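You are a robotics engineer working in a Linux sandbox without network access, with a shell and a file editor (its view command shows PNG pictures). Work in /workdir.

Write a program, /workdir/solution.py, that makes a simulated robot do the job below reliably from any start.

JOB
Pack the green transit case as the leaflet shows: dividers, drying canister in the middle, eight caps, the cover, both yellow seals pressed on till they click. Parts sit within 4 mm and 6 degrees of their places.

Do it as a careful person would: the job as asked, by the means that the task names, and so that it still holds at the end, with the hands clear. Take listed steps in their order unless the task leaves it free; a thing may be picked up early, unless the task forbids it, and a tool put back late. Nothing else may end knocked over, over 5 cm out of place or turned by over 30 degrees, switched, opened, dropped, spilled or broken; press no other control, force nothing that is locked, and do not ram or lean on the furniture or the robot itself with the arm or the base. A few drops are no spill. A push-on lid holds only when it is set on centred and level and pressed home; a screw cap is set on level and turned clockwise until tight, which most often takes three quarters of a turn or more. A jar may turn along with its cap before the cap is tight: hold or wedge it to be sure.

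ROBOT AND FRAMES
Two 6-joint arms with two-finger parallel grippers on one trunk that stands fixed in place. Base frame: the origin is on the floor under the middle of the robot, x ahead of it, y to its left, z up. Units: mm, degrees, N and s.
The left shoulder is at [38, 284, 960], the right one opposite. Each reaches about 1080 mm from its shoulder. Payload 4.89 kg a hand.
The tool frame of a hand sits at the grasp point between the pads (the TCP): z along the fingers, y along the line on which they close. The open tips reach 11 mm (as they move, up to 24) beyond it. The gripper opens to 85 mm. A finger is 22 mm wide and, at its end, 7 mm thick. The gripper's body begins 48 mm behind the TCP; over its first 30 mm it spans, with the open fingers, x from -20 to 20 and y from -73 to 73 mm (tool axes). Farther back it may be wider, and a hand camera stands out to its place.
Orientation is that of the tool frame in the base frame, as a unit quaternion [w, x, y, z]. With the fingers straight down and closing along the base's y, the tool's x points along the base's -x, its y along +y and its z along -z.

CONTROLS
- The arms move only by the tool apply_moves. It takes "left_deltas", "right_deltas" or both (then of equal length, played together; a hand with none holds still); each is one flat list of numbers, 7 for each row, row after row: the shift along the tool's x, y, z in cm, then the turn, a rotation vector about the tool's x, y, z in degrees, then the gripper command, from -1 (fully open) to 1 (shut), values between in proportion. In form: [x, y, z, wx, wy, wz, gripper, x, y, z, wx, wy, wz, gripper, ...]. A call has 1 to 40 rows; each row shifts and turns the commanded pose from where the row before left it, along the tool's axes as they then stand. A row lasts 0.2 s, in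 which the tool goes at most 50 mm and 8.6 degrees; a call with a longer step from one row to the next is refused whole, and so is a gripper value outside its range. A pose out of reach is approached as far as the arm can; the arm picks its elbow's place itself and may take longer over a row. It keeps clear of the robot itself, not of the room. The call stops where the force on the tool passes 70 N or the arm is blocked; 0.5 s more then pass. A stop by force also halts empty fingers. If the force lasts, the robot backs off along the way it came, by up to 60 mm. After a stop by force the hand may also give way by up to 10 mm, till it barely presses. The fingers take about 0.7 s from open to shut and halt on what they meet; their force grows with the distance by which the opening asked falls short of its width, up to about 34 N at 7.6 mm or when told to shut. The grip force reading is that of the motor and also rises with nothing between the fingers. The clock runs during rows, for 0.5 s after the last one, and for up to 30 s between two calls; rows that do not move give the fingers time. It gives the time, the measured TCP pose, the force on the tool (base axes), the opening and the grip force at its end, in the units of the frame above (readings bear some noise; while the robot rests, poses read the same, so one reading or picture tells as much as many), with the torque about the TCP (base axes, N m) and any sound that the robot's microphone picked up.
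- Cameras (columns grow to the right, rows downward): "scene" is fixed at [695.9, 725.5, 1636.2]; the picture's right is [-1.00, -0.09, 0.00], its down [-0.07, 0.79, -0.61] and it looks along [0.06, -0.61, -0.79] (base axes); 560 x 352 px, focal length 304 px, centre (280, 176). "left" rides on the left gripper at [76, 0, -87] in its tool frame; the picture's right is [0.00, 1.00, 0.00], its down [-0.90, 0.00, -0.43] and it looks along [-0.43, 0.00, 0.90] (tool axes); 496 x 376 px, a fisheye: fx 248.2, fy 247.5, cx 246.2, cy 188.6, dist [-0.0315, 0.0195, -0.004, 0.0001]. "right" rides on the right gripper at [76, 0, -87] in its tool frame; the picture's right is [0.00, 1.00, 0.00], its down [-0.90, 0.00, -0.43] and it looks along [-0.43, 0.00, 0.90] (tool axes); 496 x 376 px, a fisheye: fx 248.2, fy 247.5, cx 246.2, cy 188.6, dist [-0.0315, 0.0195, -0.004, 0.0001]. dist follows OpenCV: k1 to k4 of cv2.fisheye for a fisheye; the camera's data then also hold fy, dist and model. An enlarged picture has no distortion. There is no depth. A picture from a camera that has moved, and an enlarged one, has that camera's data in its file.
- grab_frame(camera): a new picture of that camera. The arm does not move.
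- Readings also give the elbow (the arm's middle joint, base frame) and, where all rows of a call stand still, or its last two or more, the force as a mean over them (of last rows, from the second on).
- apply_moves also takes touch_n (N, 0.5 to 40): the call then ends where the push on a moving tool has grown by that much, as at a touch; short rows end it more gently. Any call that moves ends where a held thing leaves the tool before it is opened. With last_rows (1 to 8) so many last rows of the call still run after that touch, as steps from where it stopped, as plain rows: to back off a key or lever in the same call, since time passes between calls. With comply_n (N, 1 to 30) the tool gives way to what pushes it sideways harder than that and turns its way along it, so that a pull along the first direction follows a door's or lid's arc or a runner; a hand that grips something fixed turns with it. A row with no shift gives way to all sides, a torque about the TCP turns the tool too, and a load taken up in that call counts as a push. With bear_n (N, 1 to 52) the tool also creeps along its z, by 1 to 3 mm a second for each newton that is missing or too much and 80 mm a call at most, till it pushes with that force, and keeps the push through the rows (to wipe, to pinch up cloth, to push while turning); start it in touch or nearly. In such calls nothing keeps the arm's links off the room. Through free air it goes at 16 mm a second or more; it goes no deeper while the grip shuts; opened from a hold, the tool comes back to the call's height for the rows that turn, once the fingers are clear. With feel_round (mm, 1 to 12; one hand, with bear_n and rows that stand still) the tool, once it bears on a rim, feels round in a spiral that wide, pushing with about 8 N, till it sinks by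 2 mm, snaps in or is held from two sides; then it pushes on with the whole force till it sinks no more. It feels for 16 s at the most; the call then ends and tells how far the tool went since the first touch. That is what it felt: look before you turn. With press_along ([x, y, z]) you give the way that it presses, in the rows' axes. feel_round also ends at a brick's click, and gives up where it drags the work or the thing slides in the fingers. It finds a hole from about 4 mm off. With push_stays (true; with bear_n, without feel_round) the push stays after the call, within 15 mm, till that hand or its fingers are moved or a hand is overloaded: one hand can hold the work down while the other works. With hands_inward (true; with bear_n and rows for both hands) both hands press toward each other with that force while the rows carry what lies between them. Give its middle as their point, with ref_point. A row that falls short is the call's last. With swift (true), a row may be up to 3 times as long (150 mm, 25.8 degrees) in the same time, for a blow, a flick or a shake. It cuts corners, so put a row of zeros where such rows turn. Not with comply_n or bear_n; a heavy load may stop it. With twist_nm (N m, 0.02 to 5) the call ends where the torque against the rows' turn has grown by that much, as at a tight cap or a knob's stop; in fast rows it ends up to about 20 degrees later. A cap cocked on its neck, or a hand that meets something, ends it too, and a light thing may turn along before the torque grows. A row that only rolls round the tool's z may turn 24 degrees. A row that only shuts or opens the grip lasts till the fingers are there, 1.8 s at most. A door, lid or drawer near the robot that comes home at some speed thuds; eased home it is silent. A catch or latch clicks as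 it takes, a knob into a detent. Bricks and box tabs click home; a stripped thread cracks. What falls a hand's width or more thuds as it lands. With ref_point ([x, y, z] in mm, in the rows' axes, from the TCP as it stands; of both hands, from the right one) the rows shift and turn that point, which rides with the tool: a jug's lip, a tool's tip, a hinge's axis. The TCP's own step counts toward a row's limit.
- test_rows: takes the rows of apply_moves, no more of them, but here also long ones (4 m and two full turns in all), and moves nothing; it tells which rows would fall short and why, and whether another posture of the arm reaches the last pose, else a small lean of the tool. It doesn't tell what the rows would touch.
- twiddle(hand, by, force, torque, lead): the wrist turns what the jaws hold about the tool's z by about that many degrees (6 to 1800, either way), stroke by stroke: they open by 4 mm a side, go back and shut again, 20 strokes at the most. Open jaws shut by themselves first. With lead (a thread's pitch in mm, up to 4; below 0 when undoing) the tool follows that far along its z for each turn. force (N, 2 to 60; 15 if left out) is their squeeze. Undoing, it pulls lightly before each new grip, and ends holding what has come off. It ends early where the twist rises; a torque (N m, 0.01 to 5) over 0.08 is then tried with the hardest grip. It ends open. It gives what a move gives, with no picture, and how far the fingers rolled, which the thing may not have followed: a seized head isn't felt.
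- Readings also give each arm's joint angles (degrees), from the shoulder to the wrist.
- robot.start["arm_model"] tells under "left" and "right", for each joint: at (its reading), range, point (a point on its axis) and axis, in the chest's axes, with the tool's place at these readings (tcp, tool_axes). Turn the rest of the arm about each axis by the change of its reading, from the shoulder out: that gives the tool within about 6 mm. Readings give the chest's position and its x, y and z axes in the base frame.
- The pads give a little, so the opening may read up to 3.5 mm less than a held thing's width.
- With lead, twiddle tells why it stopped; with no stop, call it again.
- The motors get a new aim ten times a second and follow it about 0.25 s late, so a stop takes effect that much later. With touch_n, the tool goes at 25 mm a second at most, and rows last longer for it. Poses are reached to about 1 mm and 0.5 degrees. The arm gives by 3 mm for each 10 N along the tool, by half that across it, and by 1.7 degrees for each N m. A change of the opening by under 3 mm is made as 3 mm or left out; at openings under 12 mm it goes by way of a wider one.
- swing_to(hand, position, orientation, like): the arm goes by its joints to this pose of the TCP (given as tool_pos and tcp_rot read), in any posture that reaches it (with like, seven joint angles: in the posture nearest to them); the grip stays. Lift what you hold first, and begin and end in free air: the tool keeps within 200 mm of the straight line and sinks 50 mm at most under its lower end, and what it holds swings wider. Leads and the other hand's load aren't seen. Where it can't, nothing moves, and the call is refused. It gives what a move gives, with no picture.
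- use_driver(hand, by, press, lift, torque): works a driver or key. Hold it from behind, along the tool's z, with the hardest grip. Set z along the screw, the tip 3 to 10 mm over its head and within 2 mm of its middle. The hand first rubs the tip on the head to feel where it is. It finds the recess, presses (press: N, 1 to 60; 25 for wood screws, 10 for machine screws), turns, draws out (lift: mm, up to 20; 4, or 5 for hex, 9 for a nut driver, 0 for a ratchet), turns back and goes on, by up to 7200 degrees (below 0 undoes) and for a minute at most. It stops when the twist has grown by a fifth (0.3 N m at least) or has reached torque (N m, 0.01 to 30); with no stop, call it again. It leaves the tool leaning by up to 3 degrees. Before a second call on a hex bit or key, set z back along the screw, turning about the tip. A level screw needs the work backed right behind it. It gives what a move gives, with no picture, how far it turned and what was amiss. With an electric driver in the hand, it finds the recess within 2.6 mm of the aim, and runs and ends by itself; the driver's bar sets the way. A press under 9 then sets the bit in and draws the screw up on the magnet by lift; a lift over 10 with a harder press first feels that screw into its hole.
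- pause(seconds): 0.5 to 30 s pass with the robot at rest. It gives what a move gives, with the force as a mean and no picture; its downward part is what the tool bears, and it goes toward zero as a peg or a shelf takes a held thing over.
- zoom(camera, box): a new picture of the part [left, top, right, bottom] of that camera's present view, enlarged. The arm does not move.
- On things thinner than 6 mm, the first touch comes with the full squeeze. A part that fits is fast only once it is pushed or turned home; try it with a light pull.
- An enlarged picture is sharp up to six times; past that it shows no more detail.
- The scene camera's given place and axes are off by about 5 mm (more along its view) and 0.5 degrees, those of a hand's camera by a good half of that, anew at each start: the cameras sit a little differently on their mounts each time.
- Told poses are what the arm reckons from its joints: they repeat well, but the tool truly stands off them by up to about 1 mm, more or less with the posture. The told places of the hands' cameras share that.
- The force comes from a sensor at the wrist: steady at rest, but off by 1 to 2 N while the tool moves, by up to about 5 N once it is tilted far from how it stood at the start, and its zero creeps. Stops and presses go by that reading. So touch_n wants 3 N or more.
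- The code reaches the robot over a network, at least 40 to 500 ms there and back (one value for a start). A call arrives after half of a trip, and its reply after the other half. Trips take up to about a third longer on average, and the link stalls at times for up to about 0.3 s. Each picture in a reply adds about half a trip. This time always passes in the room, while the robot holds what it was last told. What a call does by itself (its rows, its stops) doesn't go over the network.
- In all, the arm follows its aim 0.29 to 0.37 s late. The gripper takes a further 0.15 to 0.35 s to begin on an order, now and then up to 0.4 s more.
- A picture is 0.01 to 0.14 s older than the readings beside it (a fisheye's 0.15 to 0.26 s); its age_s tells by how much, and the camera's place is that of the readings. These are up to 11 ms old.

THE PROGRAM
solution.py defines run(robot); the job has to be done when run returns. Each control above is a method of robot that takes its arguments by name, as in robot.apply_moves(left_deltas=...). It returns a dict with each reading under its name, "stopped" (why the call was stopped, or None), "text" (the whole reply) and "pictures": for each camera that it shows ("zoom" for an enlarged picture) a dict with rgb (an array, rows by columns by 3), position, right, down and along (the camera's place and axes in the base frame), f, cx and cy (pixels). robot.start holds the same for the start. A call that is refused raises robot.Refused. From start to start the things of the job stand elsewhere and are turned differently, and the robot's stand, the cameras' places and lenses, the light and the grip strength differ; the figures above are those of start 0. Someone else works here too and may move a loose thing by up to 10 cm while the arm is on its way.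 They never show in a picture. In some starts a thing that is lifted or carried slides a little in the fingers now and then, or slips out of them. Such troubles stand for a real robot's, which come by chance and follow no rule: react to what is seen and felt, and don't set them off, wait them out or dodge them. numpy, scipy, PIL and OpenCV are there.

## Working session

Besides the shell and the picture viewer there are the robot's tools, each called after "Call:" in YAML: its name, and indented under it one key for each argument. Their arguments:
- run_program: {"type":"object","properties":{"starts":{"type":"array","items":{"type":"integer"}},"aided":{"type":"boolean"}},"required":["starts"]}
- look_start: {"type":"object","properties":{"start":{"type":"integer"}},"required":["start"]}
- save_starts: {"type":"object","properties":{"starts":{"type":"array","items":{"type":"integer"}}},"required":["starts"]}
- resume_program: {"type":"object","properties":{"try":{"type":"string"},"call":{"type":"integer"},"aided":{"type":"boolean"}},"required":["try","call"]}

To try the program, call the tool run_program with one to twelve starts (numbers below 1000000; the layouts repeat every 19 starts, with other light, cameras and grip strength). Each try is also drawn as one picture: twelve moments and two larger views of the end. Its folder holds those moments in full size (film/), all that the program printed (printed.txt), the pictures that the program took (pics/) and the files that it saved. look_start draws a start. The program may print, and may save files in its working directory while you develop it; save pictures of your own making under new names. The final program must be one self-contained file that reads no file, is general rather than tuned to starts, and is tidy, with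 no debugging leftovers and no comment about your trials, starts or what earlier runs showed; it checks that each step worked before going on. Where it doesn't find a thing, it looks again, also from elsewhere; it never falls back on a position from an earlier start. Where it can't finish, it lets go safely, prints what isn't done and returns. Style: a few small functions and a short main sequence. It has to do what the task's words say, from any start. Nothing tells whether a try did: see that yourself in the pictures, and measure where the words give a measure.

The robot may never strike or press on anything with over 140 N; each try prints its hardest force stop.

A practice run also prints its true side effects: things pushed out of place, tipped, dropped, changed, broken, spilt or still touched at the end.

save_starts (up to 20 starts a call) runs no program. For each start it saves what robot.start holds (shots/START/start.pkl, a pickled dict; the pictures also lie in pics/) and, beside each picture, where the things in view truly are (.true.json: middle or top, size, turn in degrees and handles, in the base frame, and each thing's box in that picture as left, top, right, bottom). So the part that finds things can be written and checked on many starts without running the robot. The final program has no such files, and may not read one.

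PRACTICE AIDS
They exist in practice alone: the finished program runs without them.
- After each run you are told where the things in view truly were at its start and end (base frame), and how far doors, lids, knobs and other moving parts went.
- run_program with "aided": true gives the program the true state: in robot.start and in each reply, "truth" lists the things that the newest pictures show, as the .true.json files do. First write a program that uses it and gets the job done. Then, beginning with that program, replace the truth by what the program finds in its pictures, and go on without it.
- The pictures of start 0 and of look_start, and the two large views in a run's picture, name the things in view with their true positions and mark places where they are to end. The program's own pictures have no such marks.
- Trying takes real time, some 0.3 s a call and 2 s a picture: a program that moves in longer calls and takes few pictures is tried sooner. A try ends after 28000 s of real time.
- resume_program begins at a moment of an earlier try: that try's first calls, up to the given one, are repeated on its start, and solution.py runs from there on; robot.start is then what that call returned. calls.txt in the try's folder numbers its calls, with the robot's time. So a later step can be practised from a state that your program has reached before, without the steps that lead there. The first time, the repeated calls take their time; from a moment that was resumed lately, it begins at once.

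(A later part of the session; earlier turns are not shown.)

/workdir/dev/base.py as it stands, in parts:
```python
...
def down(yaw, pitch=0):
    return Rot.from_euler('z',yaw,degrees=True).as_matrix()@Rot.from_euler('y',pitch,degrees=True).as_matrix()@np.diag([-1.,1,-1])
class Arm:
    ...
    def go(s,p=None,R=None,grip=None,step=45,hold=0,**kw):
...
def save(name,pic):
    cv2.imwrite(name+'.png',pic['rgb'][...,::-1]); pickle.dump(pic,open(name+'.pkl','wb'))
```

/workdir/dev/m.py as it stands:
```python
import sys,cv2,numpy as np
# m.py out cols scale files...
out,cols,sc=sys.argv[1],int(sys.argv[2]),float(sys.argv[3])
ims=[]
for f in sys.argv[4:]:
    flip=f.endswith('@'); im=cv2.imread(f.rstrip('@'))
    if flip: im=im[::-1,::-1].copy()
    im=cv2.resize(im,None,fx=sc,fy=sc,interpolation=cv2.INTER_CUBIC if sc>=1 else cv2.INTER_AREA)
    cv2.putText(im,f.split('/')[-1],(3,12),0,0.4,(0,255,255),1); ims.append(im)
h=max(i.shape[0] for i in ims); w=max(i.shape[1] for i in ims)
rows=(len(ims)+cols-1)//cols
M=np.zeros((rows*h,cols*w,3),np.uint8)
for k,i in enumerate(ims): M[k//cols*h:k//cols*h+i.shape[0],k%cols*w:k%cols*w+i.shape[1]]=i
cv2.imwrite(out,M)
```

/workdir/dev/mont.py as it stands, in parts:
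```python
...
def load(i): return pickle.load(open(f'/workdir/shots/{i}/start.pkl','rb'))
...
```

View /workdir/dev/a.png

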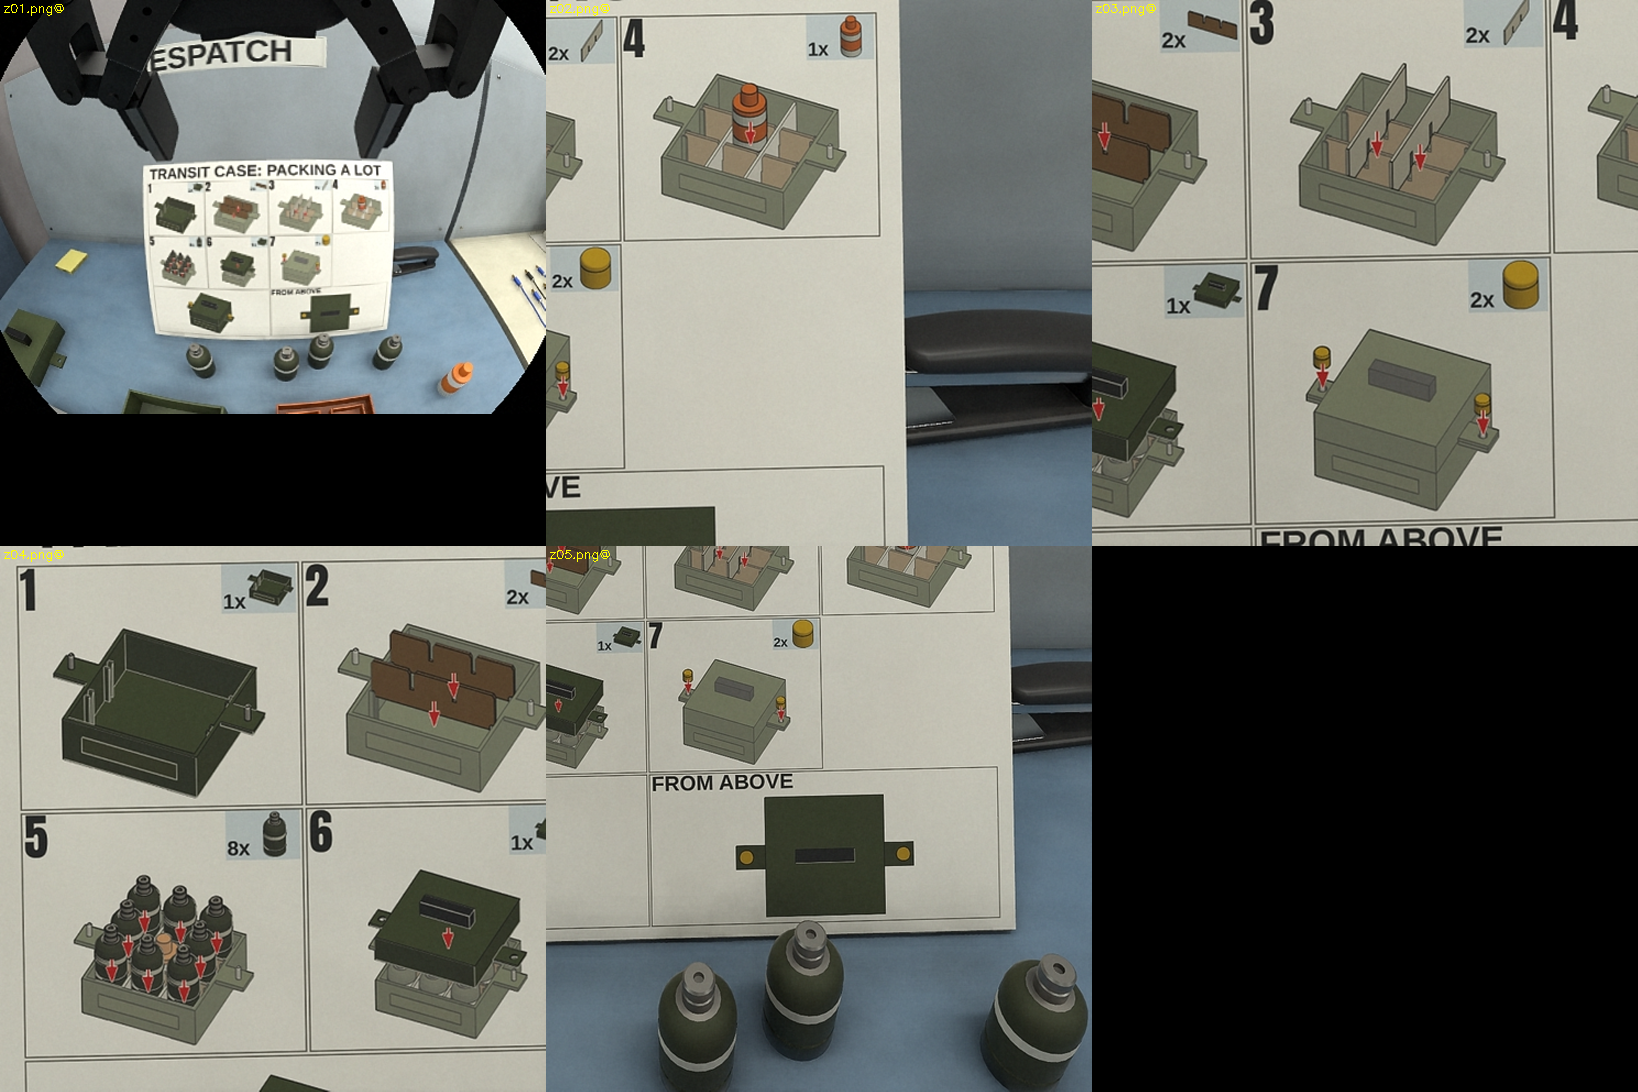

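View /workdir/dev/b.png

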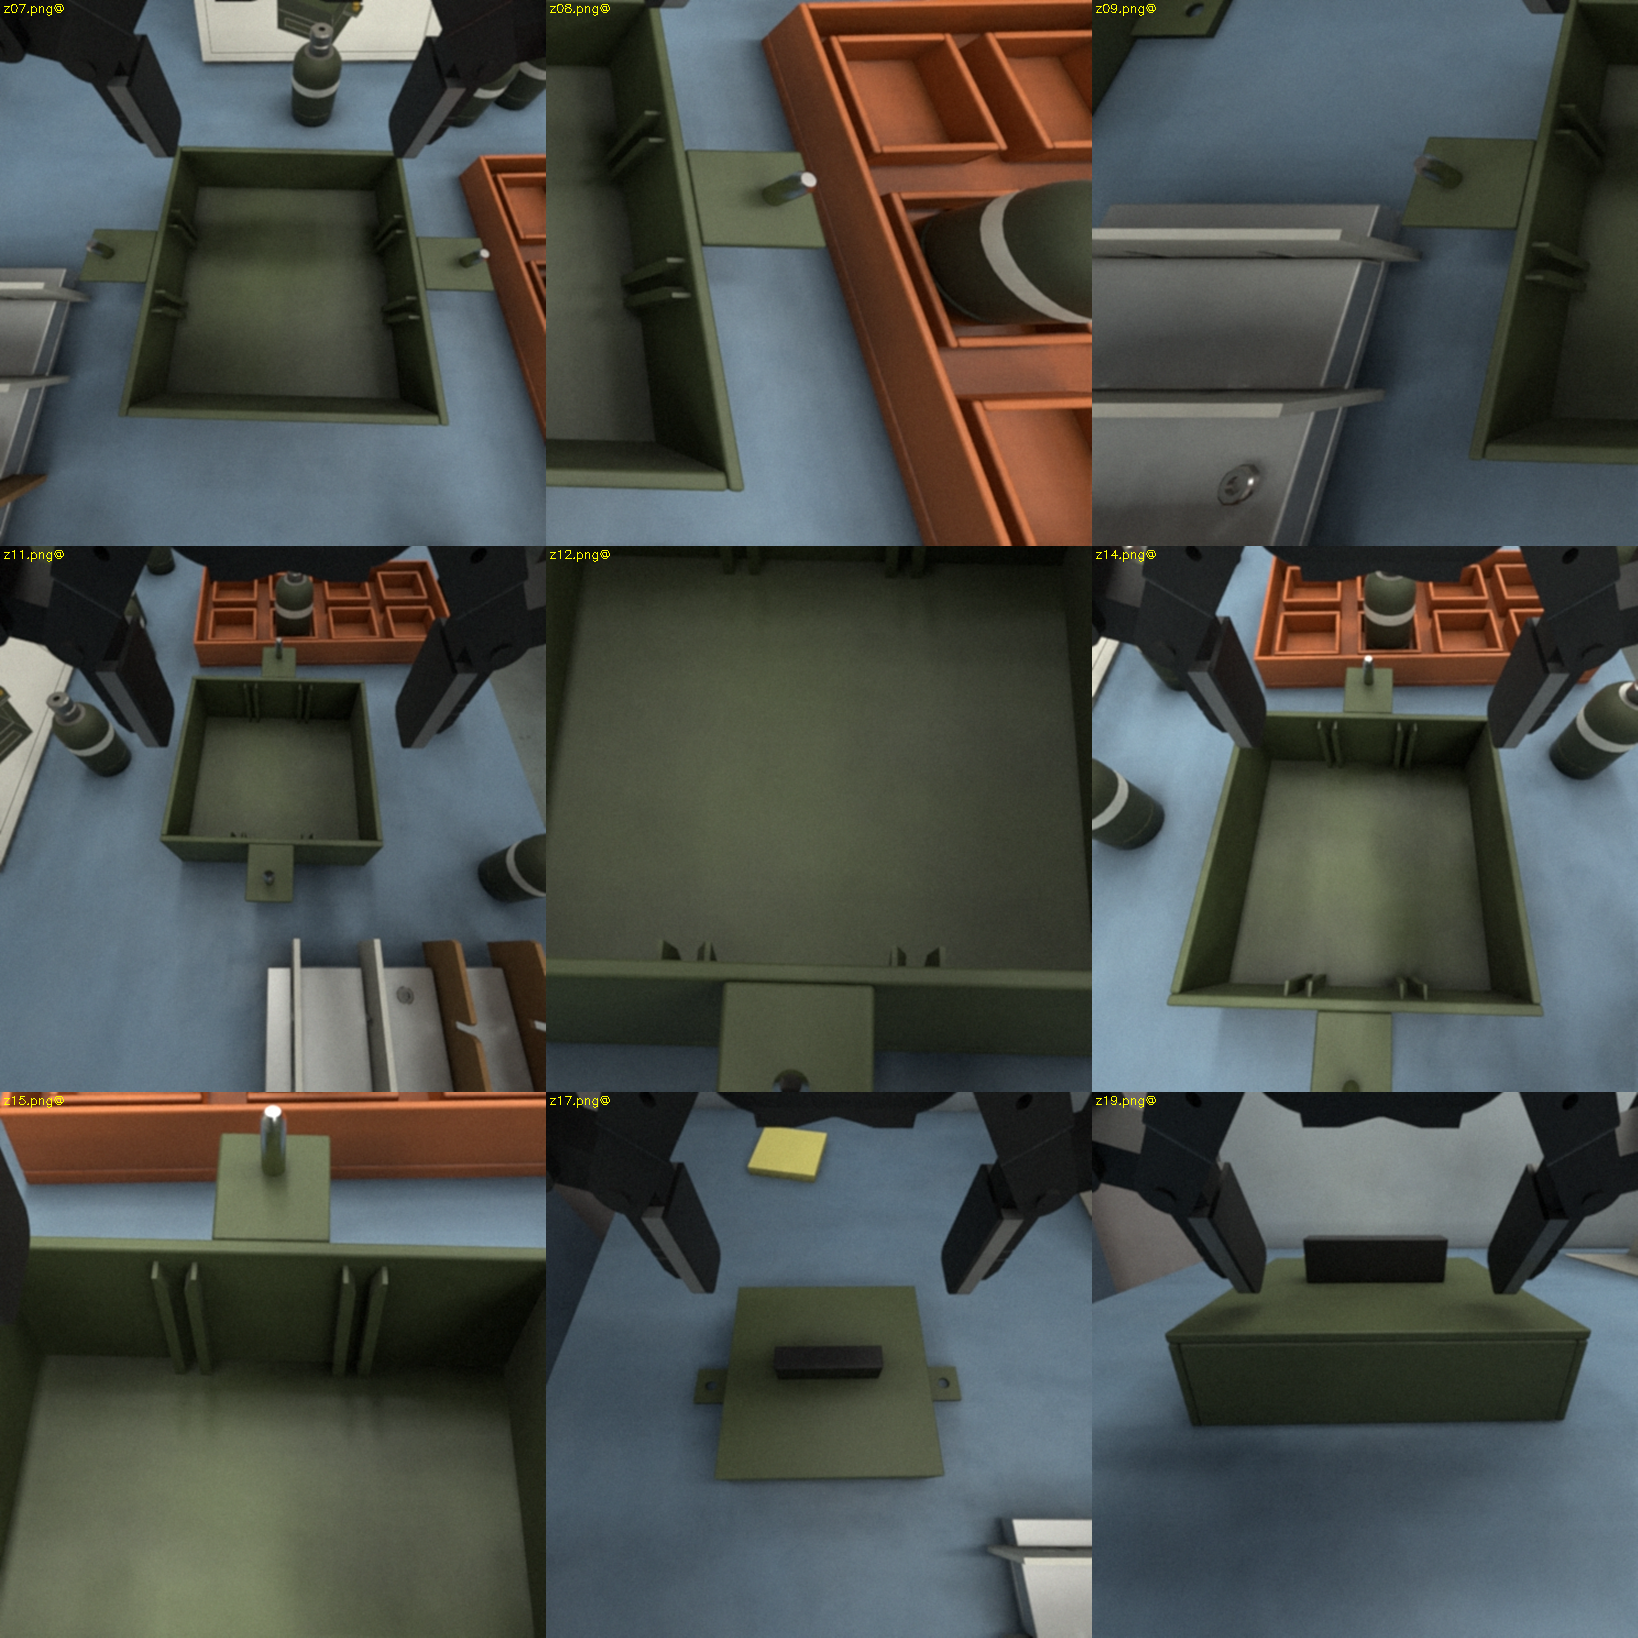

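View /workdir/dev/c.png

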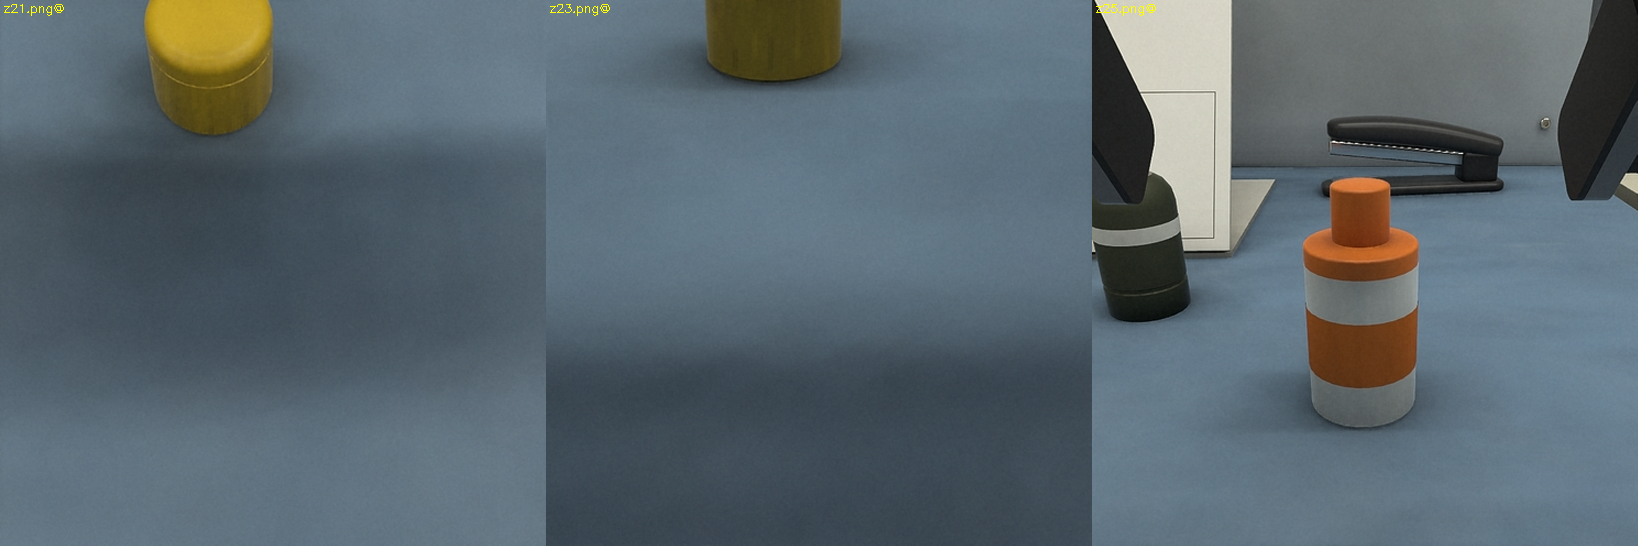

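```bash
cd /workdir; cat > dev/tri.py <<'E'
import numpy as np, pickle, cv2, json
def L(run,n): return pickle.load(open(f'/workdir/runs/{run}/z{n:02d}.pkl','rb'))
def J(path):
    d=json.load(open(path+'.json')); d={k:(np.array(v) if isinstance(v,list) else v) for k,v in d.items()}; d['rgb']=cv2.imread(path+'.png')[...,::-1]; return d
def ray(p,u,v):
    d=p['right']*(u+.5-p['cx'])/p['f']+p['down']*(v+.5-p['cy'])/p['f']+p['along']; return d/np.linalg.norm(d)
def m2p(x,y,sc=1.1,w=496):  # montage coords (flipped)
    W=int(round(w*sc)); return w-1-(x%W)/sc, w-1-(y%W)/sc
def tri(obs):
    A=np.zeros((3,3));b=np.zeros(3)
    for p,(u,v) in obs:
        d=ray(p,u,v);M=np.eye(3)-np.outer(d,d);A+=M;b+=M@p['position']
    return np.linalg.solve(A,b)
def onz(p,uv,z):
    d=ray(p,*uv); return p['position']+d*(z-p['position'][2])/d[2]
def onx(p,uv,x):
    d=ray(p,*uv); return p['position']+d*(x-p['position'][0])/d[0]
def ony(p,uv,x):
    d=ray(p,*uv); return p['position']+d*(x-p['position'][1])/d[1]
def proj(p,X):
    d=X-p['position']; z=d@p['along']; return np.stack([d@p['right']/z*p['f']+p['cx']-.5,d@p['down']/z*p['f']+p['cy']-.5],-1)
def ortho(p,o,ex,ey,rx,ry,s):
    a,b=np.meshgrid(np.arange(rx[0],rx[1],1/s),np.arange(ry[1],ry[0],-1/s))
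    X=np.array(o)+a[...,None]*np.array(ex)+b[...,None]*np.array(ey)
    uv=proj(p,X).astype(np.float32)
    im=cv2.remap(np.ascontiguousarray(p['rgb'][...,::-1]),uv[...,0],uv[...,1],cv2.INTER_CUBIC)
    im=(255*(im/255.)**.7).astype(np.uint8)
    for x in range(int(np.ceil(rx[0]/5))*5,int(rx[1]),5):
        u=int(round((x-rx[0])*s)); 
        for y in range(int(np.ceil(ry[0]/5))*5,int(ry[1]),5):
            v=int(round((ry[1]-y)*s)); cv2.circle(im,(u,v),1 if (x%10 or y%10) else 2,(255,0,255),-1)
        if x%10==0: cv2.putText(im,str(x),(u-8,10),0,.35,(0,255,255))
    for y in range(int(np.ceil(ry[0]/10))*10,int(ry[1]),10): cv2.putText(im,str(y),(0,int((ry[1]-y)*s)+3),0,.35,(0,255,255))
    return im
E
cd dev; python - <<'E'
from tri import *
np.set_printoptions(precision=1,suppress=True)
R='004_start6'
z7,z11,z14,z15,z17,z19=[L(R,n) for n in (7,11,14,15,17,19)]
print('corner far-right',tri([(z7,m2p(405,153)),(z11,m2p(192,677))]))
print('corner near-right',tri([(z7,m2p(447,424)),(z11,m2p(365,681))]))
print('corner near-left',tri([(z7,m2p(119,414)),(z11,m2p(382,847)),(z14,m2p(1543,1014))]))
print('corner far-left',tri([(z7,m2p(177,148)),(z11,m2p(161,840)),(z14,m2p(1168,1004))]))
print('pin r',tri([(z7,m2p(484,254)),(z11,m2p(279,641)),(z15,m2p(273,1112))]))
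print('pin l',tri([(z7,m2p(91,245)),(z11,m2p(269,877))]))
print('lug',tri([(z7,m2p(494,291)),(z11,m2p(295,649)),(z15,m2p(329,1135))]))
print('cover',tri([(z17,m2p(715,1477)),(z19,m2p(1167,1333))]),tri([(z17,m2p(943,1475)),(z19,m2p(1589,1331))]))
print('handle',tri([(z17,m2p(775,1367)),(z19,m2p(1303,1240))]),tri([(z17,m2p(883,1367)),(z19,m2p(1447,1239))]))
for p in (z7,z11,z14,z15,z17,z19): print(p['position'],p['f'],p['cx'],p['cy'])
P='/workdir/runs/003_start6/pics/'
d=J(P+'017_zoom')
a=ortho(d,[656.5,175,744],[0,-1,0],[0,0,1],(-75,75),(-8,55),8)
b=ortho(z15,[804.8,-15-62,740],[-1,0,0],[0,0,1],(-75,75),(-3,60),8)
c=ortho(L(R,25),[879,-435,740],[0,-1,0],[0,0,1],(-25,25),(-8,85),5)
e=ortho(J(P+'005_zoom'),[955,-39,740],[0.38,0.92,0],[0,0,1],(-25,25),(-8,85),5)
cv2.imwrite('a.png',np.vstack([a,b]))
E
```

```text
corner far-right [878.7 -94.9 782.9]
corner near-right [732.7 -86.5 786.8]
corner near-left [736.9  56.8 789. ]
corner far-left [878.2  53.3 789.7]
pin r [ 804.  -111.6  805.7]
pin l [808.2  79.3 805.3]
lug [ 789.8 -123.7  788. ]
cover [832.2 411.1 775.5] [833.6 272.  775.4]
handle [895.5 376.7 797.3] [895.7 308.  797.6]
[763.5 -14.3 946.5] 272.5 238.8 310.2
[800.6 115.9 985. ] 290.2 239.0 267.5
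[800.1  35.3 933.8] 290.2 239.0 267.5
[800.1  35.3 933.8] 692.1 235.0 177.1
[822.5 342.8 986.8] 290.2 239.0 267.5
[735.9 343.1 815.5] 290.2 239.0 267.5
```

View /workdir/dev/a.png

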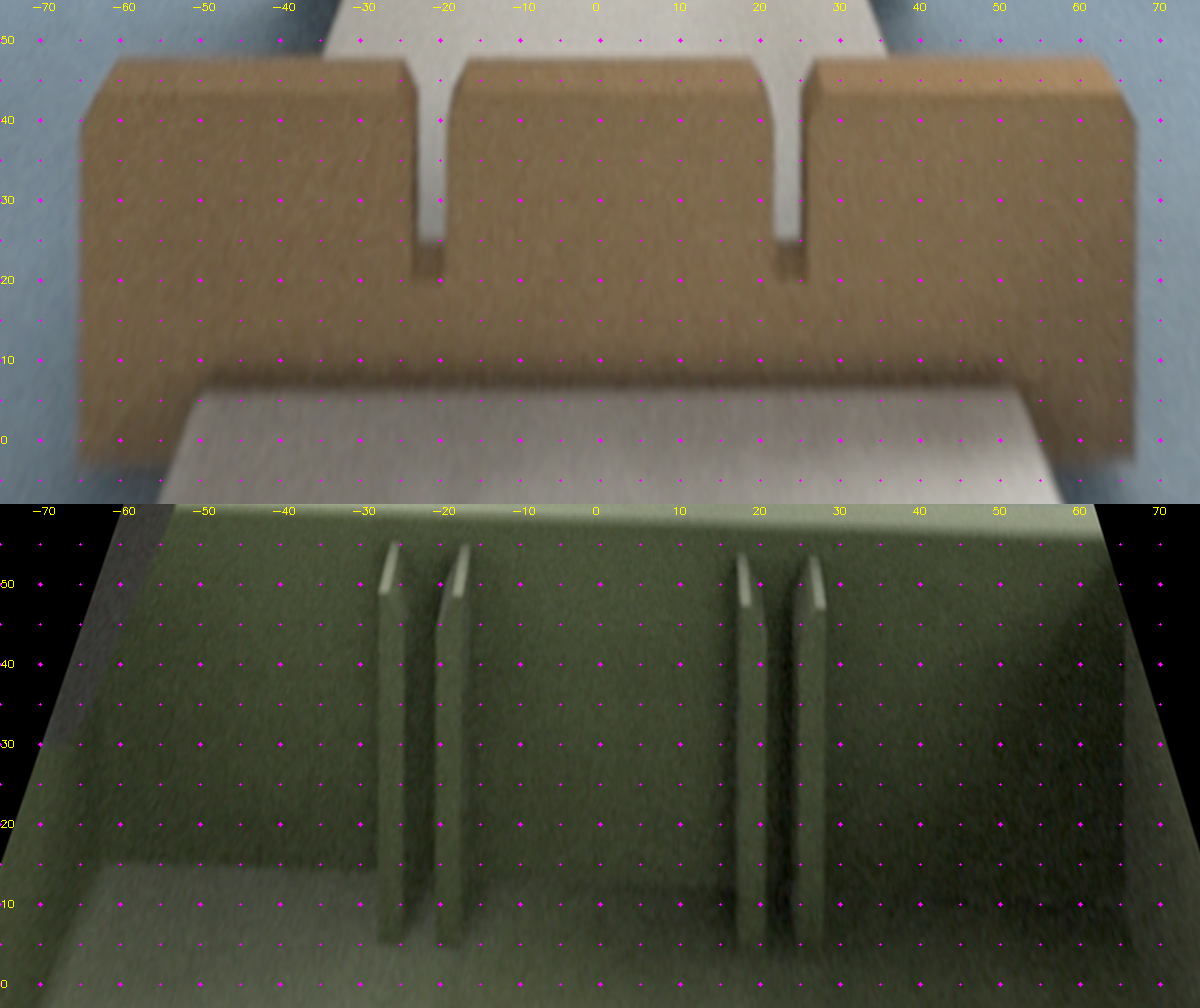

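```bash
cd /workdir; cat dev/base.py > solution.py; cat >> solution.py <<'E'
import time
def run(robot):
    np.set_printoptions(precision=2,suppress=True)
    A=Arm(robot,'right'); n=[0]
    def g(cam):
        n[0]+=1
        r=robot.grab_frame(camera=cam); save('z%02d'%n[0],r['pictures'][cam])
    def st(tag): print(tag,A.r['t'],A.p,Rot.from_matrix(down(0).T@A.R).as_rotvec(degrees=True),A.w,A.r['right_grip_force'],A.f,A.r['stopped'],A.r['right_joint angles'])
    print(repr(robot.start['right_tcp_rot']),repr(robot.start['right_tool_pos']))
    T=[700,-350,900]
    A.go(T,down(0)); st('go')
    for i in range(3): A.go(); st('zero')
    for i in range(3): A.go(T,down(0)); st('fix')
    for i in range(3): A.go(A.p+[0.3,0,0]); st('+.3')
    T=[850,-300,900]
    A.go(T,down(40),hold=2); st('go hold')
    for i in range(2): A.go(); st('zero')
    for i in range(2): A.go(T,down(40)); st('fix')
    A.go([780,-350,880],down(0))
    A.go([780,-350,800],down(0))
    for gcmd in (-1,-.5,0,.3,.5,.65,.8,1):
        A.go(grip=gcmd); st('grip %s'%gcmd); g('right')
        if gcmd in(-1,0,.5,1):
            A.go([780,-350,775],down(0)); A.go([780,-350,745],down(0),touch_n=4,step=2); st('touch'); print(A.r['text'].split('\n')[-4:]); A.go(); st('zero'); A.go([780,-350,800],down(0)); st('up')
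    A.go([780,-350,775],down(0)); A.go(hold=5,bear_n=10); st('bear');print(A.r['text'])
    A.go(); st('zero');A.go([780,-350,800],down(0)); st('up')
    t=time.time(); print(robot.test_rows(right_deltas=[-30,0,0,0,0,0,1])['text'])
E
```

```text
(no output)
```

Call:
run_program:
  starts: [6]

```text
start 6: the program ran to its end; ended at 55 s after 54 calls; force stops 0; side effects: none; picture: runs/005_start6/film.png
truly, at the start (base frame, mm): transit case middle [806.0, -15.0, 775.0], turned -91.0 degrees; brown divider middle [658.0, 175.0, 767.0], turned -90.0 degrees; brown divider middle [703.0, 175.0, 767.0], turned -90.0 degrees; white divider middle [748.0, 175.0, 767.0], turned -90.0 degrees; white divider middle [793.0, 175.0, 767.0], turned -90.0 degrees; white-banded cap middle [633.0, 65.0, 779.0], turned -64.0 degrees; white-banded cap middle [608.0, -261.0, 779.0], turned 20.0 degrees; white-banded cap middle [975.0, -223.0, 779.0], turned -3.0 degrees; white-banded cap middle [656.0, -90.0, 779.0], turned -23.0 degrees; white-banded cap middle [790.0, -193.0, 785.0], turned -88.0 degrees; white-banded cap middle [955.0, -39.0, 779.0], turned 17.0 degrees; white-banded cap middle [956.0, -169.0, 779.0], turned 175.0 degrees; white-banded cap middle [959.0, -332.0, 779.0], turned -8.0 degrees; drying canister middle [879.0, -435.0, 778.0], turned 46.0 degrees; transit case cover middle [903.0, 343.0, 770.0], turned 91.0 degrees; yellow seal middle [711.0, -436.0, 749.0], turned 100.0 degrees
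truly, at the end (base frame, mm): transit case middle [806.0, -15.0, 775.0], turned -91.0 degrees; brown divider middle [658.0, 175.0, 767.0], turned -90.0 degrees; brown divider middle [703.0, 175.0, 767.0], turned -90.0 degrees; white divider middle [748.0, 175.0, 767.0], turned -90.0 degrees; white divider middle [793.0, 175.0, 767.0], turned -90.0 degrees; white-banded cap middle [633.0, 65.0, 779.0], turned -64.0 degrees; white-banded cap middle [608.0, -261.0, 779.0], turned 20.0 degrees; white-banded cap middle [975.0, -223.0, 779.0], turned -3.0 degrees; white-banded cap middle [656.0, -90.0, 779.0], turned -23.0 degrees; white-banded cap middle [790.0, -193.0, 785.0], turned -88.0 degrees; white-banded cap middle [955.0, -39.0, 779.0], turned 17.0 degrees; white-banded cap middle [956.0, -169.0, 779.0], turned 175.0 degrees; white-banded cap middle [959.0, -332.0, 779.0], turned -8.0 degrees; drying canister middle [879.0, -435.0, 778.0], turned 46.0 degrees; transit case cover middle [903.0, 343.0, 770.0], turned 91.0 degrees; yellow seal middle [711.0, -436.0, 749.0], turned 100.0 degrees
]
grip 0.8 43.7 [ 779.2 -349.6  799.6] [-0.11 -0.11  0.11] 8.5 0.0 [0.1 0.1 0.4] None [-5.1, 43.2, 0.0, 82.4, 125.7, 89.9, -5.0]
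grip 1 45.1 [ 779.2 -349.7  799.6] [-0.11 -0.11  0.11] 0.0 35.0 [0.2 0.3 0.2] None [-5.1, 43.2, 0.0, 82.4, 125.7, 89.9, -5.0]
touch 48.3 [ 780.2 -349.7  763.8] [-0.11 -0.11  0.11] 0.0 35.9 [0.1 0.2 1.3] stopped in row 8 (right hand): the force on the tool changed by as much as was asked; the commanded pose now lies on the row's line, as far along as the tool got [-5.1, 46.3, 0.0, 83.0, 129.3, 89.9, -5.0]
["right joints allow a turn about the tool's z of: [180.0, -170.0]", 'chest position: [-0.1, -0.0, 959.9]', 'chest axes: [[1.0, 0.0, 0.0], [0.0, 1.0, 0.0], [0.0, 0.0, 1.0]]', "stopped in row 8 (right hand): the force on the tool changed by as much as was asked; the commanded pose now lies on the row's line, as far along as the tool got"]
zero 49.1 [ 780.2 -349.7  763.8] [-0.11 -0.11  0.11] 0.0 36.0 [-0.4  0.3  1. ] None [-5.1, 46.3, 0.0, 83.0, 129.3, 89.9, -5.0]
up 50.0 [ 780.1 -350.   799.8] [ 0.23  0.34 -0.46] 0.0 35.2 [ 0.   0.  -0.1] None [-5.0, 43.4, 0.0, 81.8, 124.9, 90.2, -5.4]
bear 52.7 [ 779.3 -350.3  763.8] [0.   0.   0.11] 0.0 35.4 [-2.   0.2  9.3] None [-5.2, 46.2, 0.0, 83.0, 129.3, 90.0, -5.0]
t: 52.7
left_tool_pos: [540.9, 147.1, 1040.5]
left_tcp_rot: [0.001, 0.0, 1.0, 0.0]
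left_contact_force: [0.0, 0.9, 0.0]
left_mean force: [0.01, 0.86, -0.27]
left_torque: [-0.11, 0.01, 0.01]
left_width: 85.2
left_grip_force: 0.1
left_joint angles: [15.5, 7.7, 0.0, 96.9, 104.6, 90.0, 15.6]
left_elbow: [113.1, 397.8, 1381.0]
right_tool_pos: [779.3, -350.3, 763.8]
right_tcp_rot: [0.0, 0.001, 1.0, 0.0]
right_contact_force: [-2.0, 0.2, 9.3]
right_mean force: [-1.33, 0.08, 6.04]
right_torque: [-0.05, 0.15, 0.03]
right_width: 0.0
right_grip_force: 35.4
right_joint angles: [-5.2, 46.2, 0.0, 83.0, 129.3, 90.0, -5.0]
right_elbow: [366.0, -441.0, 1253.9]
right joints allow a turn about the tool's z of: [180.0, -170.0]
chest position: [-0.3, 0.1, 959.9]
chest axes: [[1.0, 0.0, 0.0003], [0.0, 1.0, -0.0001], [-0.0003, 0.0001, 1.0]]
zero 53.6 [ 779.3 -350.3  763.8] [0.   0.   0.11] 0.0 35.8 [-2.1  0.3  9.2] None [-5.2, 46.2, 0.0, 83.0, 129.3, 90.0, -5.0]
up 54.4 [ 780.2 -350.1  795.2] [-0.11 -0.11  0.11] 0.0 35.4 [ 0.2  0.3 -0.1] None [-5.1, 43.6, 0.0, 82.3, 126.0, 89.9, -5.0]
right hand would fall short: row 1 (row 1: joint 3 at its end (1 is at the shoulder); short by 99.0 mm and 0.0 degrees; no clear posture reaches the last pose from here)
```

```bash
cd /workdir; cat runs/005_start6/printed.txt | cut -c1-220; python dev/m.py dev/a.png 4 0.8 runs/005_start6/z0*.png
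```

```text
[-0.001, -0.001, 1.0, 0.001] [542.2, -305.0, 1013.9]
go 1.7 [ 700.1 -349.7  900.3] [-0.23  0.34 -0.11] 85.2 0.2 [-0.1  0.2  0.7] None [-5.8, 26.8, 0.0, 93.3, 119.8, 89.9, -5.9]
zero 2.5 [ 700.  -349.9  900. ] [-0.11  0.11 -0.11] 85.2 0.0 [ 0.2 -0.1  0.4] None [-5.8, 26.7, 0.0, 93.5, 120.1, 89.9, -5.9]
zero 3.4 [ 700.  -349.9  900. ] [-0.11  0.11 -0.11] 85.2 0.1 [0.2 0.  0.4] None [-5.8, 26.7, 0.0, 93.5, 120.1, 89.9, -5.9]
zero 4.2 [ 700.  -349.9  900. ] [-0.11  0.11 -0.11] 85.2 0.1 [0.  0.3 0.6] None [-5.8, 26.7, 0.0, 93.5, 120.1, 89.9, -5.9]
fix 5.1 [ 700.  -349.9  900. ] [-0.11  0.11 -0.11] 85.2 0.1 [0.2 0.2 0.4] None [-5.8, 26.7, 0.0, 93.5, 120.1, 89.9, -5.9]
fix 6.0 [ 699.9 -349.8  900.1] [ 0.34 -0.11  0.46] 85.2 0.0 [-0.1  0.   0.5] None [-5.6, 26.7, 0.0, 93.7, 120.5, 90.3, -5.2]
fix 6.8 [ 700.4 -350.8  899.8] [-0.23  0.11 -0.11] 85.2 0.1 [0.2 0.1 0.1] None [-5.9, 26.8, 0.0, 93.4, 120.1, 89.9, -6.0]
+.3 7.7 [ 700.3 -350.8  899.9] [-0.11  0.11 -0.11] 85.2 0.0 [-0.2  0.   0.2] None [-5.9, 26.8, 0.0, 93.4, 120.1, 89.9, -6.0]
+.3 8.5 [ 701.  -350.   899.9] [-0.11  0.11 -0.11] 85.2 0.1 [ 0.1 -0.1  0.2] None [-5.8, 26.9, 0.0, 93.2, 120.0, 89.9, -5.9]
+.3 9.4 [ 701.  -350.   899.9] [-0.11  0.11 -0.11] 85.2 0.1 [-0.1  0.1  0.2] None [-5.8, 26.9, 0.0, 93.3, 120.0, 89.9, -5.9]
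go hold 11.4 [ 849.9 -300.   900.4] [  0.    -0.23 -40.13] 85.2 0.0 [ 0.1 -0.2  0.4] None [-1.0, 46.8, 0.0, 59.3, 106.3, 90.0, -41.2]
zero 12.3 [ 849.7 -300.   900.3] [  0.    -0.23 -40.13] 85.2 0.1 [-0.2  0.1  0.1] None [-1.0, 46.8, 0.0, 59.3, 106.4, 90.0, -41.2]
zero 13.2 [ 849.7 -300.   900.3] [  0.    -0.23 -40.13] 85.2 0.0 [0.  0.  0.2] None [-1.0, 46.8, 0.0, 59.3, 106.4, 90.0, -41.2]
fix 14.0 [ 849.7 -300.   900.3] [  0.    -0.23 -40.13] 85.2 0.1 [ 0.2 -0.2  0.5] None [-1.0, 46.8, 0.0, 59.3, 106.4, 90.0, -41.2]
fix 14.9 [ 850.7 -299.9  900.6] [  0.12   0.23 -40.13] 85.2 0.2 [-0.1  0.   0.2] None [-0.9, 47.2, 0.0, 58.4, 105.5, 90.2, -41.1]
grip -1 18.7 [ 779.8 -350.3  799.9] [0.   0.11 0.11] 85.2 0.0 [0.1 0.3 0.4] None [-5.2, 43.3, 0.0, 82.1, 125.3, 90.0, -5.0]
touch 23.1 [ 780.4 -349.4  751. ] [-0.11  0.11  0.11] 85.2 0.3 [0.  0.2 1.1] stopped in row 14 (right hand): the force on the tool changed by as much as was asked; the commanded pose now lies on the row's line, as far al
["right joints allow a turn about the tool's z of: [180.0, -170.0]", 'chest position: [-0.1, -0.0, 959.9]', 'chest axes: [[1.0, 0.0, 0.0], [0.0, 1.0, 0.0], [0.0, 0.0, 1.0]]', "stopped in row 14 (right hand): the force on
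zero 24.0 [ 780.4 -349.3  751. ] [-0.11  0.11  0.11] 85.2 0.0 [0.2 0.1 0.8] None [-5.1, 47.5, 0.0, 83.0, 130.3, 89.9, -4.9]
up 25.0 [ 779.  -349.6  799.6] [ 0.23 -0.46  0.23] 85.2 0.0 [ 0.2  0.1 -0.2] None [-5.1, 43.0, 0.0, 82.9, 126.4, 90.1, -4.9]
grip -0.5 26.3 [ 779.  -349.6  799.8] [ 0.23 -0.46  0.23] 64.5 0.1 [ 0.2  0.4 -0.1] None [-5.1, 43.0, 0.0, 82.9, 126.4, 90.1, -4.9]
grip 0 27.9 [ 779.  -349.6  799.8] [ 0.23 -0.46  0.23] 42.0 0.1 [ 0.2  0.1 -0.3] None [-5.1, 43.0, 0.0, 82.9, 126.4, 90.1, -4.9]
touch 31.2 [ 780.6 -350.2  762.1] [-0.11  0.11 -0.23] 42.5 0.0 [-0.2 -0.3  1.2] stopped in row 9 (right hand): the force on the tool changed by as much as was asked; the commanded pose now lies on the row's line, as far 
["right joints allow a turn about the tool's z of: [180.0, -170.0]", 'chest position: [-0.1, -0.0, 959.9]', 'chest axes: [[1.0, 0.0, 0.0], [0.0, 1.0, 0.0], [0.0, 0.0, 1.0]]', "stopped in row 9 (right hand): the force on 
zero 32.1 [ 780.6 -350.1  762.1] [-0.11  0.11 -0.34] 42.5 0.0 [-0.2 -0.2  0.9] None [-5.1, 46.5, 0.0, 82.7, 129.1, 89.9, -5.5]
up 33.0 [ 779.4 -350.8  799.4] [-0.11  0.11  0.23] 42.0 0.1 [0.  0.1 0.1] None [-5.2, 43.3, 0.0, 82.2, 125.3, 89.9, -5.0]
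grip 0.3 34.2 [ 779.3 -350.5  799.9] [ 0.34 -0.11  0.11] 30.5 0.1 [ 0.  -0.1  0. ] None [-5.0, 43.2, 0.0, 82.3, 125.7, 90.4, -4.9]
grip 0.5 35.6 [ 779.3 -350.5  799.9] [ 0.34 -0.11  0.11] 21.2 0.0 [-0.1  0.   0.2] None [-5.0, 43.2, 0.0, 82.3, 125.7, 90.4, -4.9]
touch 39.2 [ 780.7 -349.8  763.9] [-0.11  0.11  0.11] 21.2 0.0 [ 0.1 -0.5  0.9] stopped in row 9 (right hand): the force on the tool changed by as much as was asked; the commanded pose now lies on the row's line, as far 
["right joints allow a turn about the tool's z of: [180.0, -170.0]", 'chest position: [-0.1, -0.0, 959.9]', 'chest axes: [[1.0, 0.0, 0.0], [0.0, 1.0, 0.0], [0.0, 0.0, 1.0]]', "stopped in row 9 (right hand): the force on 
zero 40.0 [ 780.7 -349.8  763.9] [-0.11  0.11  0.11] 21.2 0.1 [-0.2 -0.3  0.8] None [-5.1, 46.4, 0.0, 82.7, 128.9, 89.9, -5.0]
up 41.0 [ 779.1 -349.8  799.7] [ 0.   -0.11  0.11] 21.2 0.0 [-0.3  0.2  0.1] None [-5.1, 43.2, 0.0, 82.4, 125.7, 89.9, -5.0]
grip 0.65 42.3 [ 779.3 -349.7  799.6] [ 0.   -0.11  0.11] 15.2 0.0 [ 0.  -0.1  0.4] None [-5.1, 43.2, 0.0, 82.4, 125.7, 89.9, -5.0]
grip 0.8 43.7 [ 779.2 -349.6  799.6] [-0.11 -0.11  0.11] 8.5 0.0 [0.1 0.1 0.4] None [-5.1, 43.2, 0.0, 82.4, 125.7, 89.9, -5.0]
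grip 1 45.1 [ 779.2 -349.7  799.6] [-0.11 -0.11  0.11] 0.0 35.0 [0.2 0.3 0.2] None [-5.1, 43.2, 0.0, 82.4, 125.7, 89.9, -5.0]
touch 48.3 [ 780.2 -349.7  763.8] [-0.11 -0.11  0.11] 0.0 35.9 [0.1 0.2 1.3] stopped in row 8 (right hand): the force on the tool changed by as much as was asked; the commanded pose now lies on the row's line, as far alo
["right joints allow a turn about the tool's z of: [180.0, -170.0]", 'chest position: [-0.1, -0.0, 959.9]', 'chest axes: [[1.0, 0.0, 0.0], [0.0, 1.0, 0.0], [0.0, 0.0, 1.0]]', "stopped in row 8 (right hand): the force on 
zero 49.1 [ 780.2 -349.7  763.8] [-0.11 -0.11  0.11] 0.0 36.0 [-0.4  0.3  1. ] None [-5.1, 46.3, 0.0, 83.0, 129.3, 89.9, -5.0]
up 50.0 [ 780.1 -350.   799.8] [ 0.23  0.34 -0.46] 0.0 35.2 [ 0.   0.  -0.1] None [-5.0, 43.4, 0.0, 81.8, 124.9, 90.2, -5.4]
bear 52.7 [ 779.3 -350.3  763.8] [0.   0.   0.11] 0.0 35.4 [-2.   0.2  9.3] None [-5.2, 46.2, 0.0, 83.0, 129.3, 90.0, -5.0]
t: 52.7
left_tool_pos: [540.9, 147.1, 1040.5]
left_tcp_rot: [0.001, 0.0, 1.0, 0.0]
left_contact_force: [0.0, 0.9, 0.0]
left_mean force: [0.01, 0.86, -0.27]
left_torque: [-0.11, 0.01, 0.01]
left_width: 85.2
left_grip_force: 0.1
left_joint angles: [15.5, 7.7, 0.0, 96.9, 104.6, 90.0, 15.6]
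left_elbow: [113.1, 397.8, 1381.0]
right_tool_pos: [779.3, -350.3, 763.8]
right_tcp_rot: [0.0, 0.001, 1.0, 0.0]
right_contact_force: [-2.0, 0.2, 9.3]
right_mean force: [-1.33, 0.08, 6.04]
right_torque: [-0.05, 0.15, 0.03]
right_width: 0.0
right_grip_force: 35.4
right_joint angles: [-5.2, 46.2, 0.0, 83.0, 129.3, 90.0, -5.0]
right_elbow: [366.0, -441.0, 1253.9]
right joints allow a turn about the tool's z of: [180.0, -170.0]
chest position: [-0.3, 0.1, 959.9]
chest axes: [[1.0, 0.0, 0.0003], [0.0, 1.0, -0.0001], [-0.0003, 0.0001, 1.0]]
zero 53.6 [ 779.3 -350.3  763.8] [0.   0.   0.11] 0.0 35.8 [-2.1  0.3  9.2] None [-5.2, 46.2, 0.0, 83.0, 129.3, 90.0, -5.0]
up 54.4 [ 780.2 -350.1  795.2] [-0.11 -0.11  0.11] 0.0 35.4 [ 0.2  0.3 -0.1] None [-5.1, 43.6, 0.0, 82.3, 126.0, 89.9, -5.0]
right hand would fall short: row 1 (row 1: joint 3 at its end (1 is at the shoulder); short by 99.0 mm and 0.0 degrees; no clear posture reaches the last pose from here)
```

View /workdir/dev/a.png

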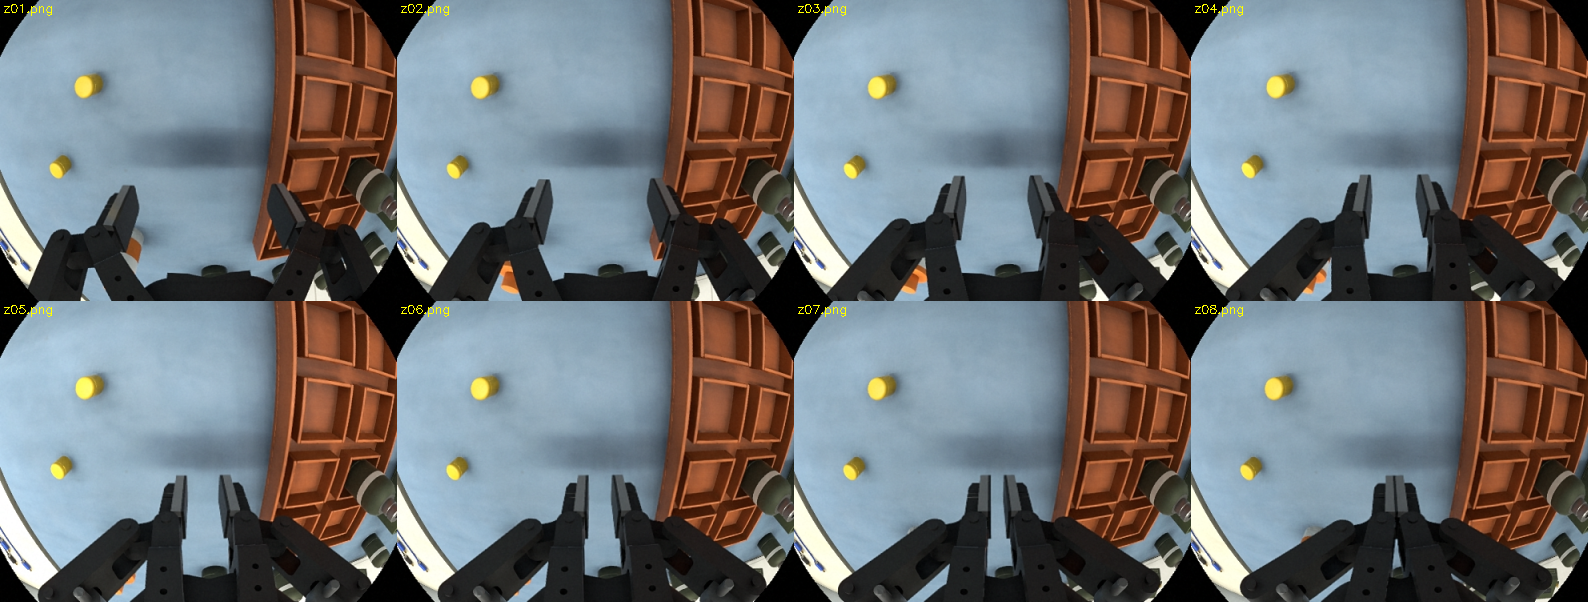

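```bash
cd /workdir/dev; python - <<'E'
from tri import *
R='004_start6';P='/workdir/runs/003_start6/pics/'
def face(p,o):
    d=np.array(o)-p['position']; d[2]=0; d/=np.linalg.norm(d); return [d[1],-d[0],0]
ims=[]
for p,o in [(L(R,25),[879,-435,740]),(J(P+'005_zoom'),[955,-39,740]),(L(R,5),[956,-169,740]),(L(R,25),[959,-332,740])]:
    ims.append(ortho(p,o,face(p,o),[0,0,1],(-26,26),(-18,90),7))
cv2.imwrite('a.png',np.hstack(ims))
E
```

```text
(no output)
```

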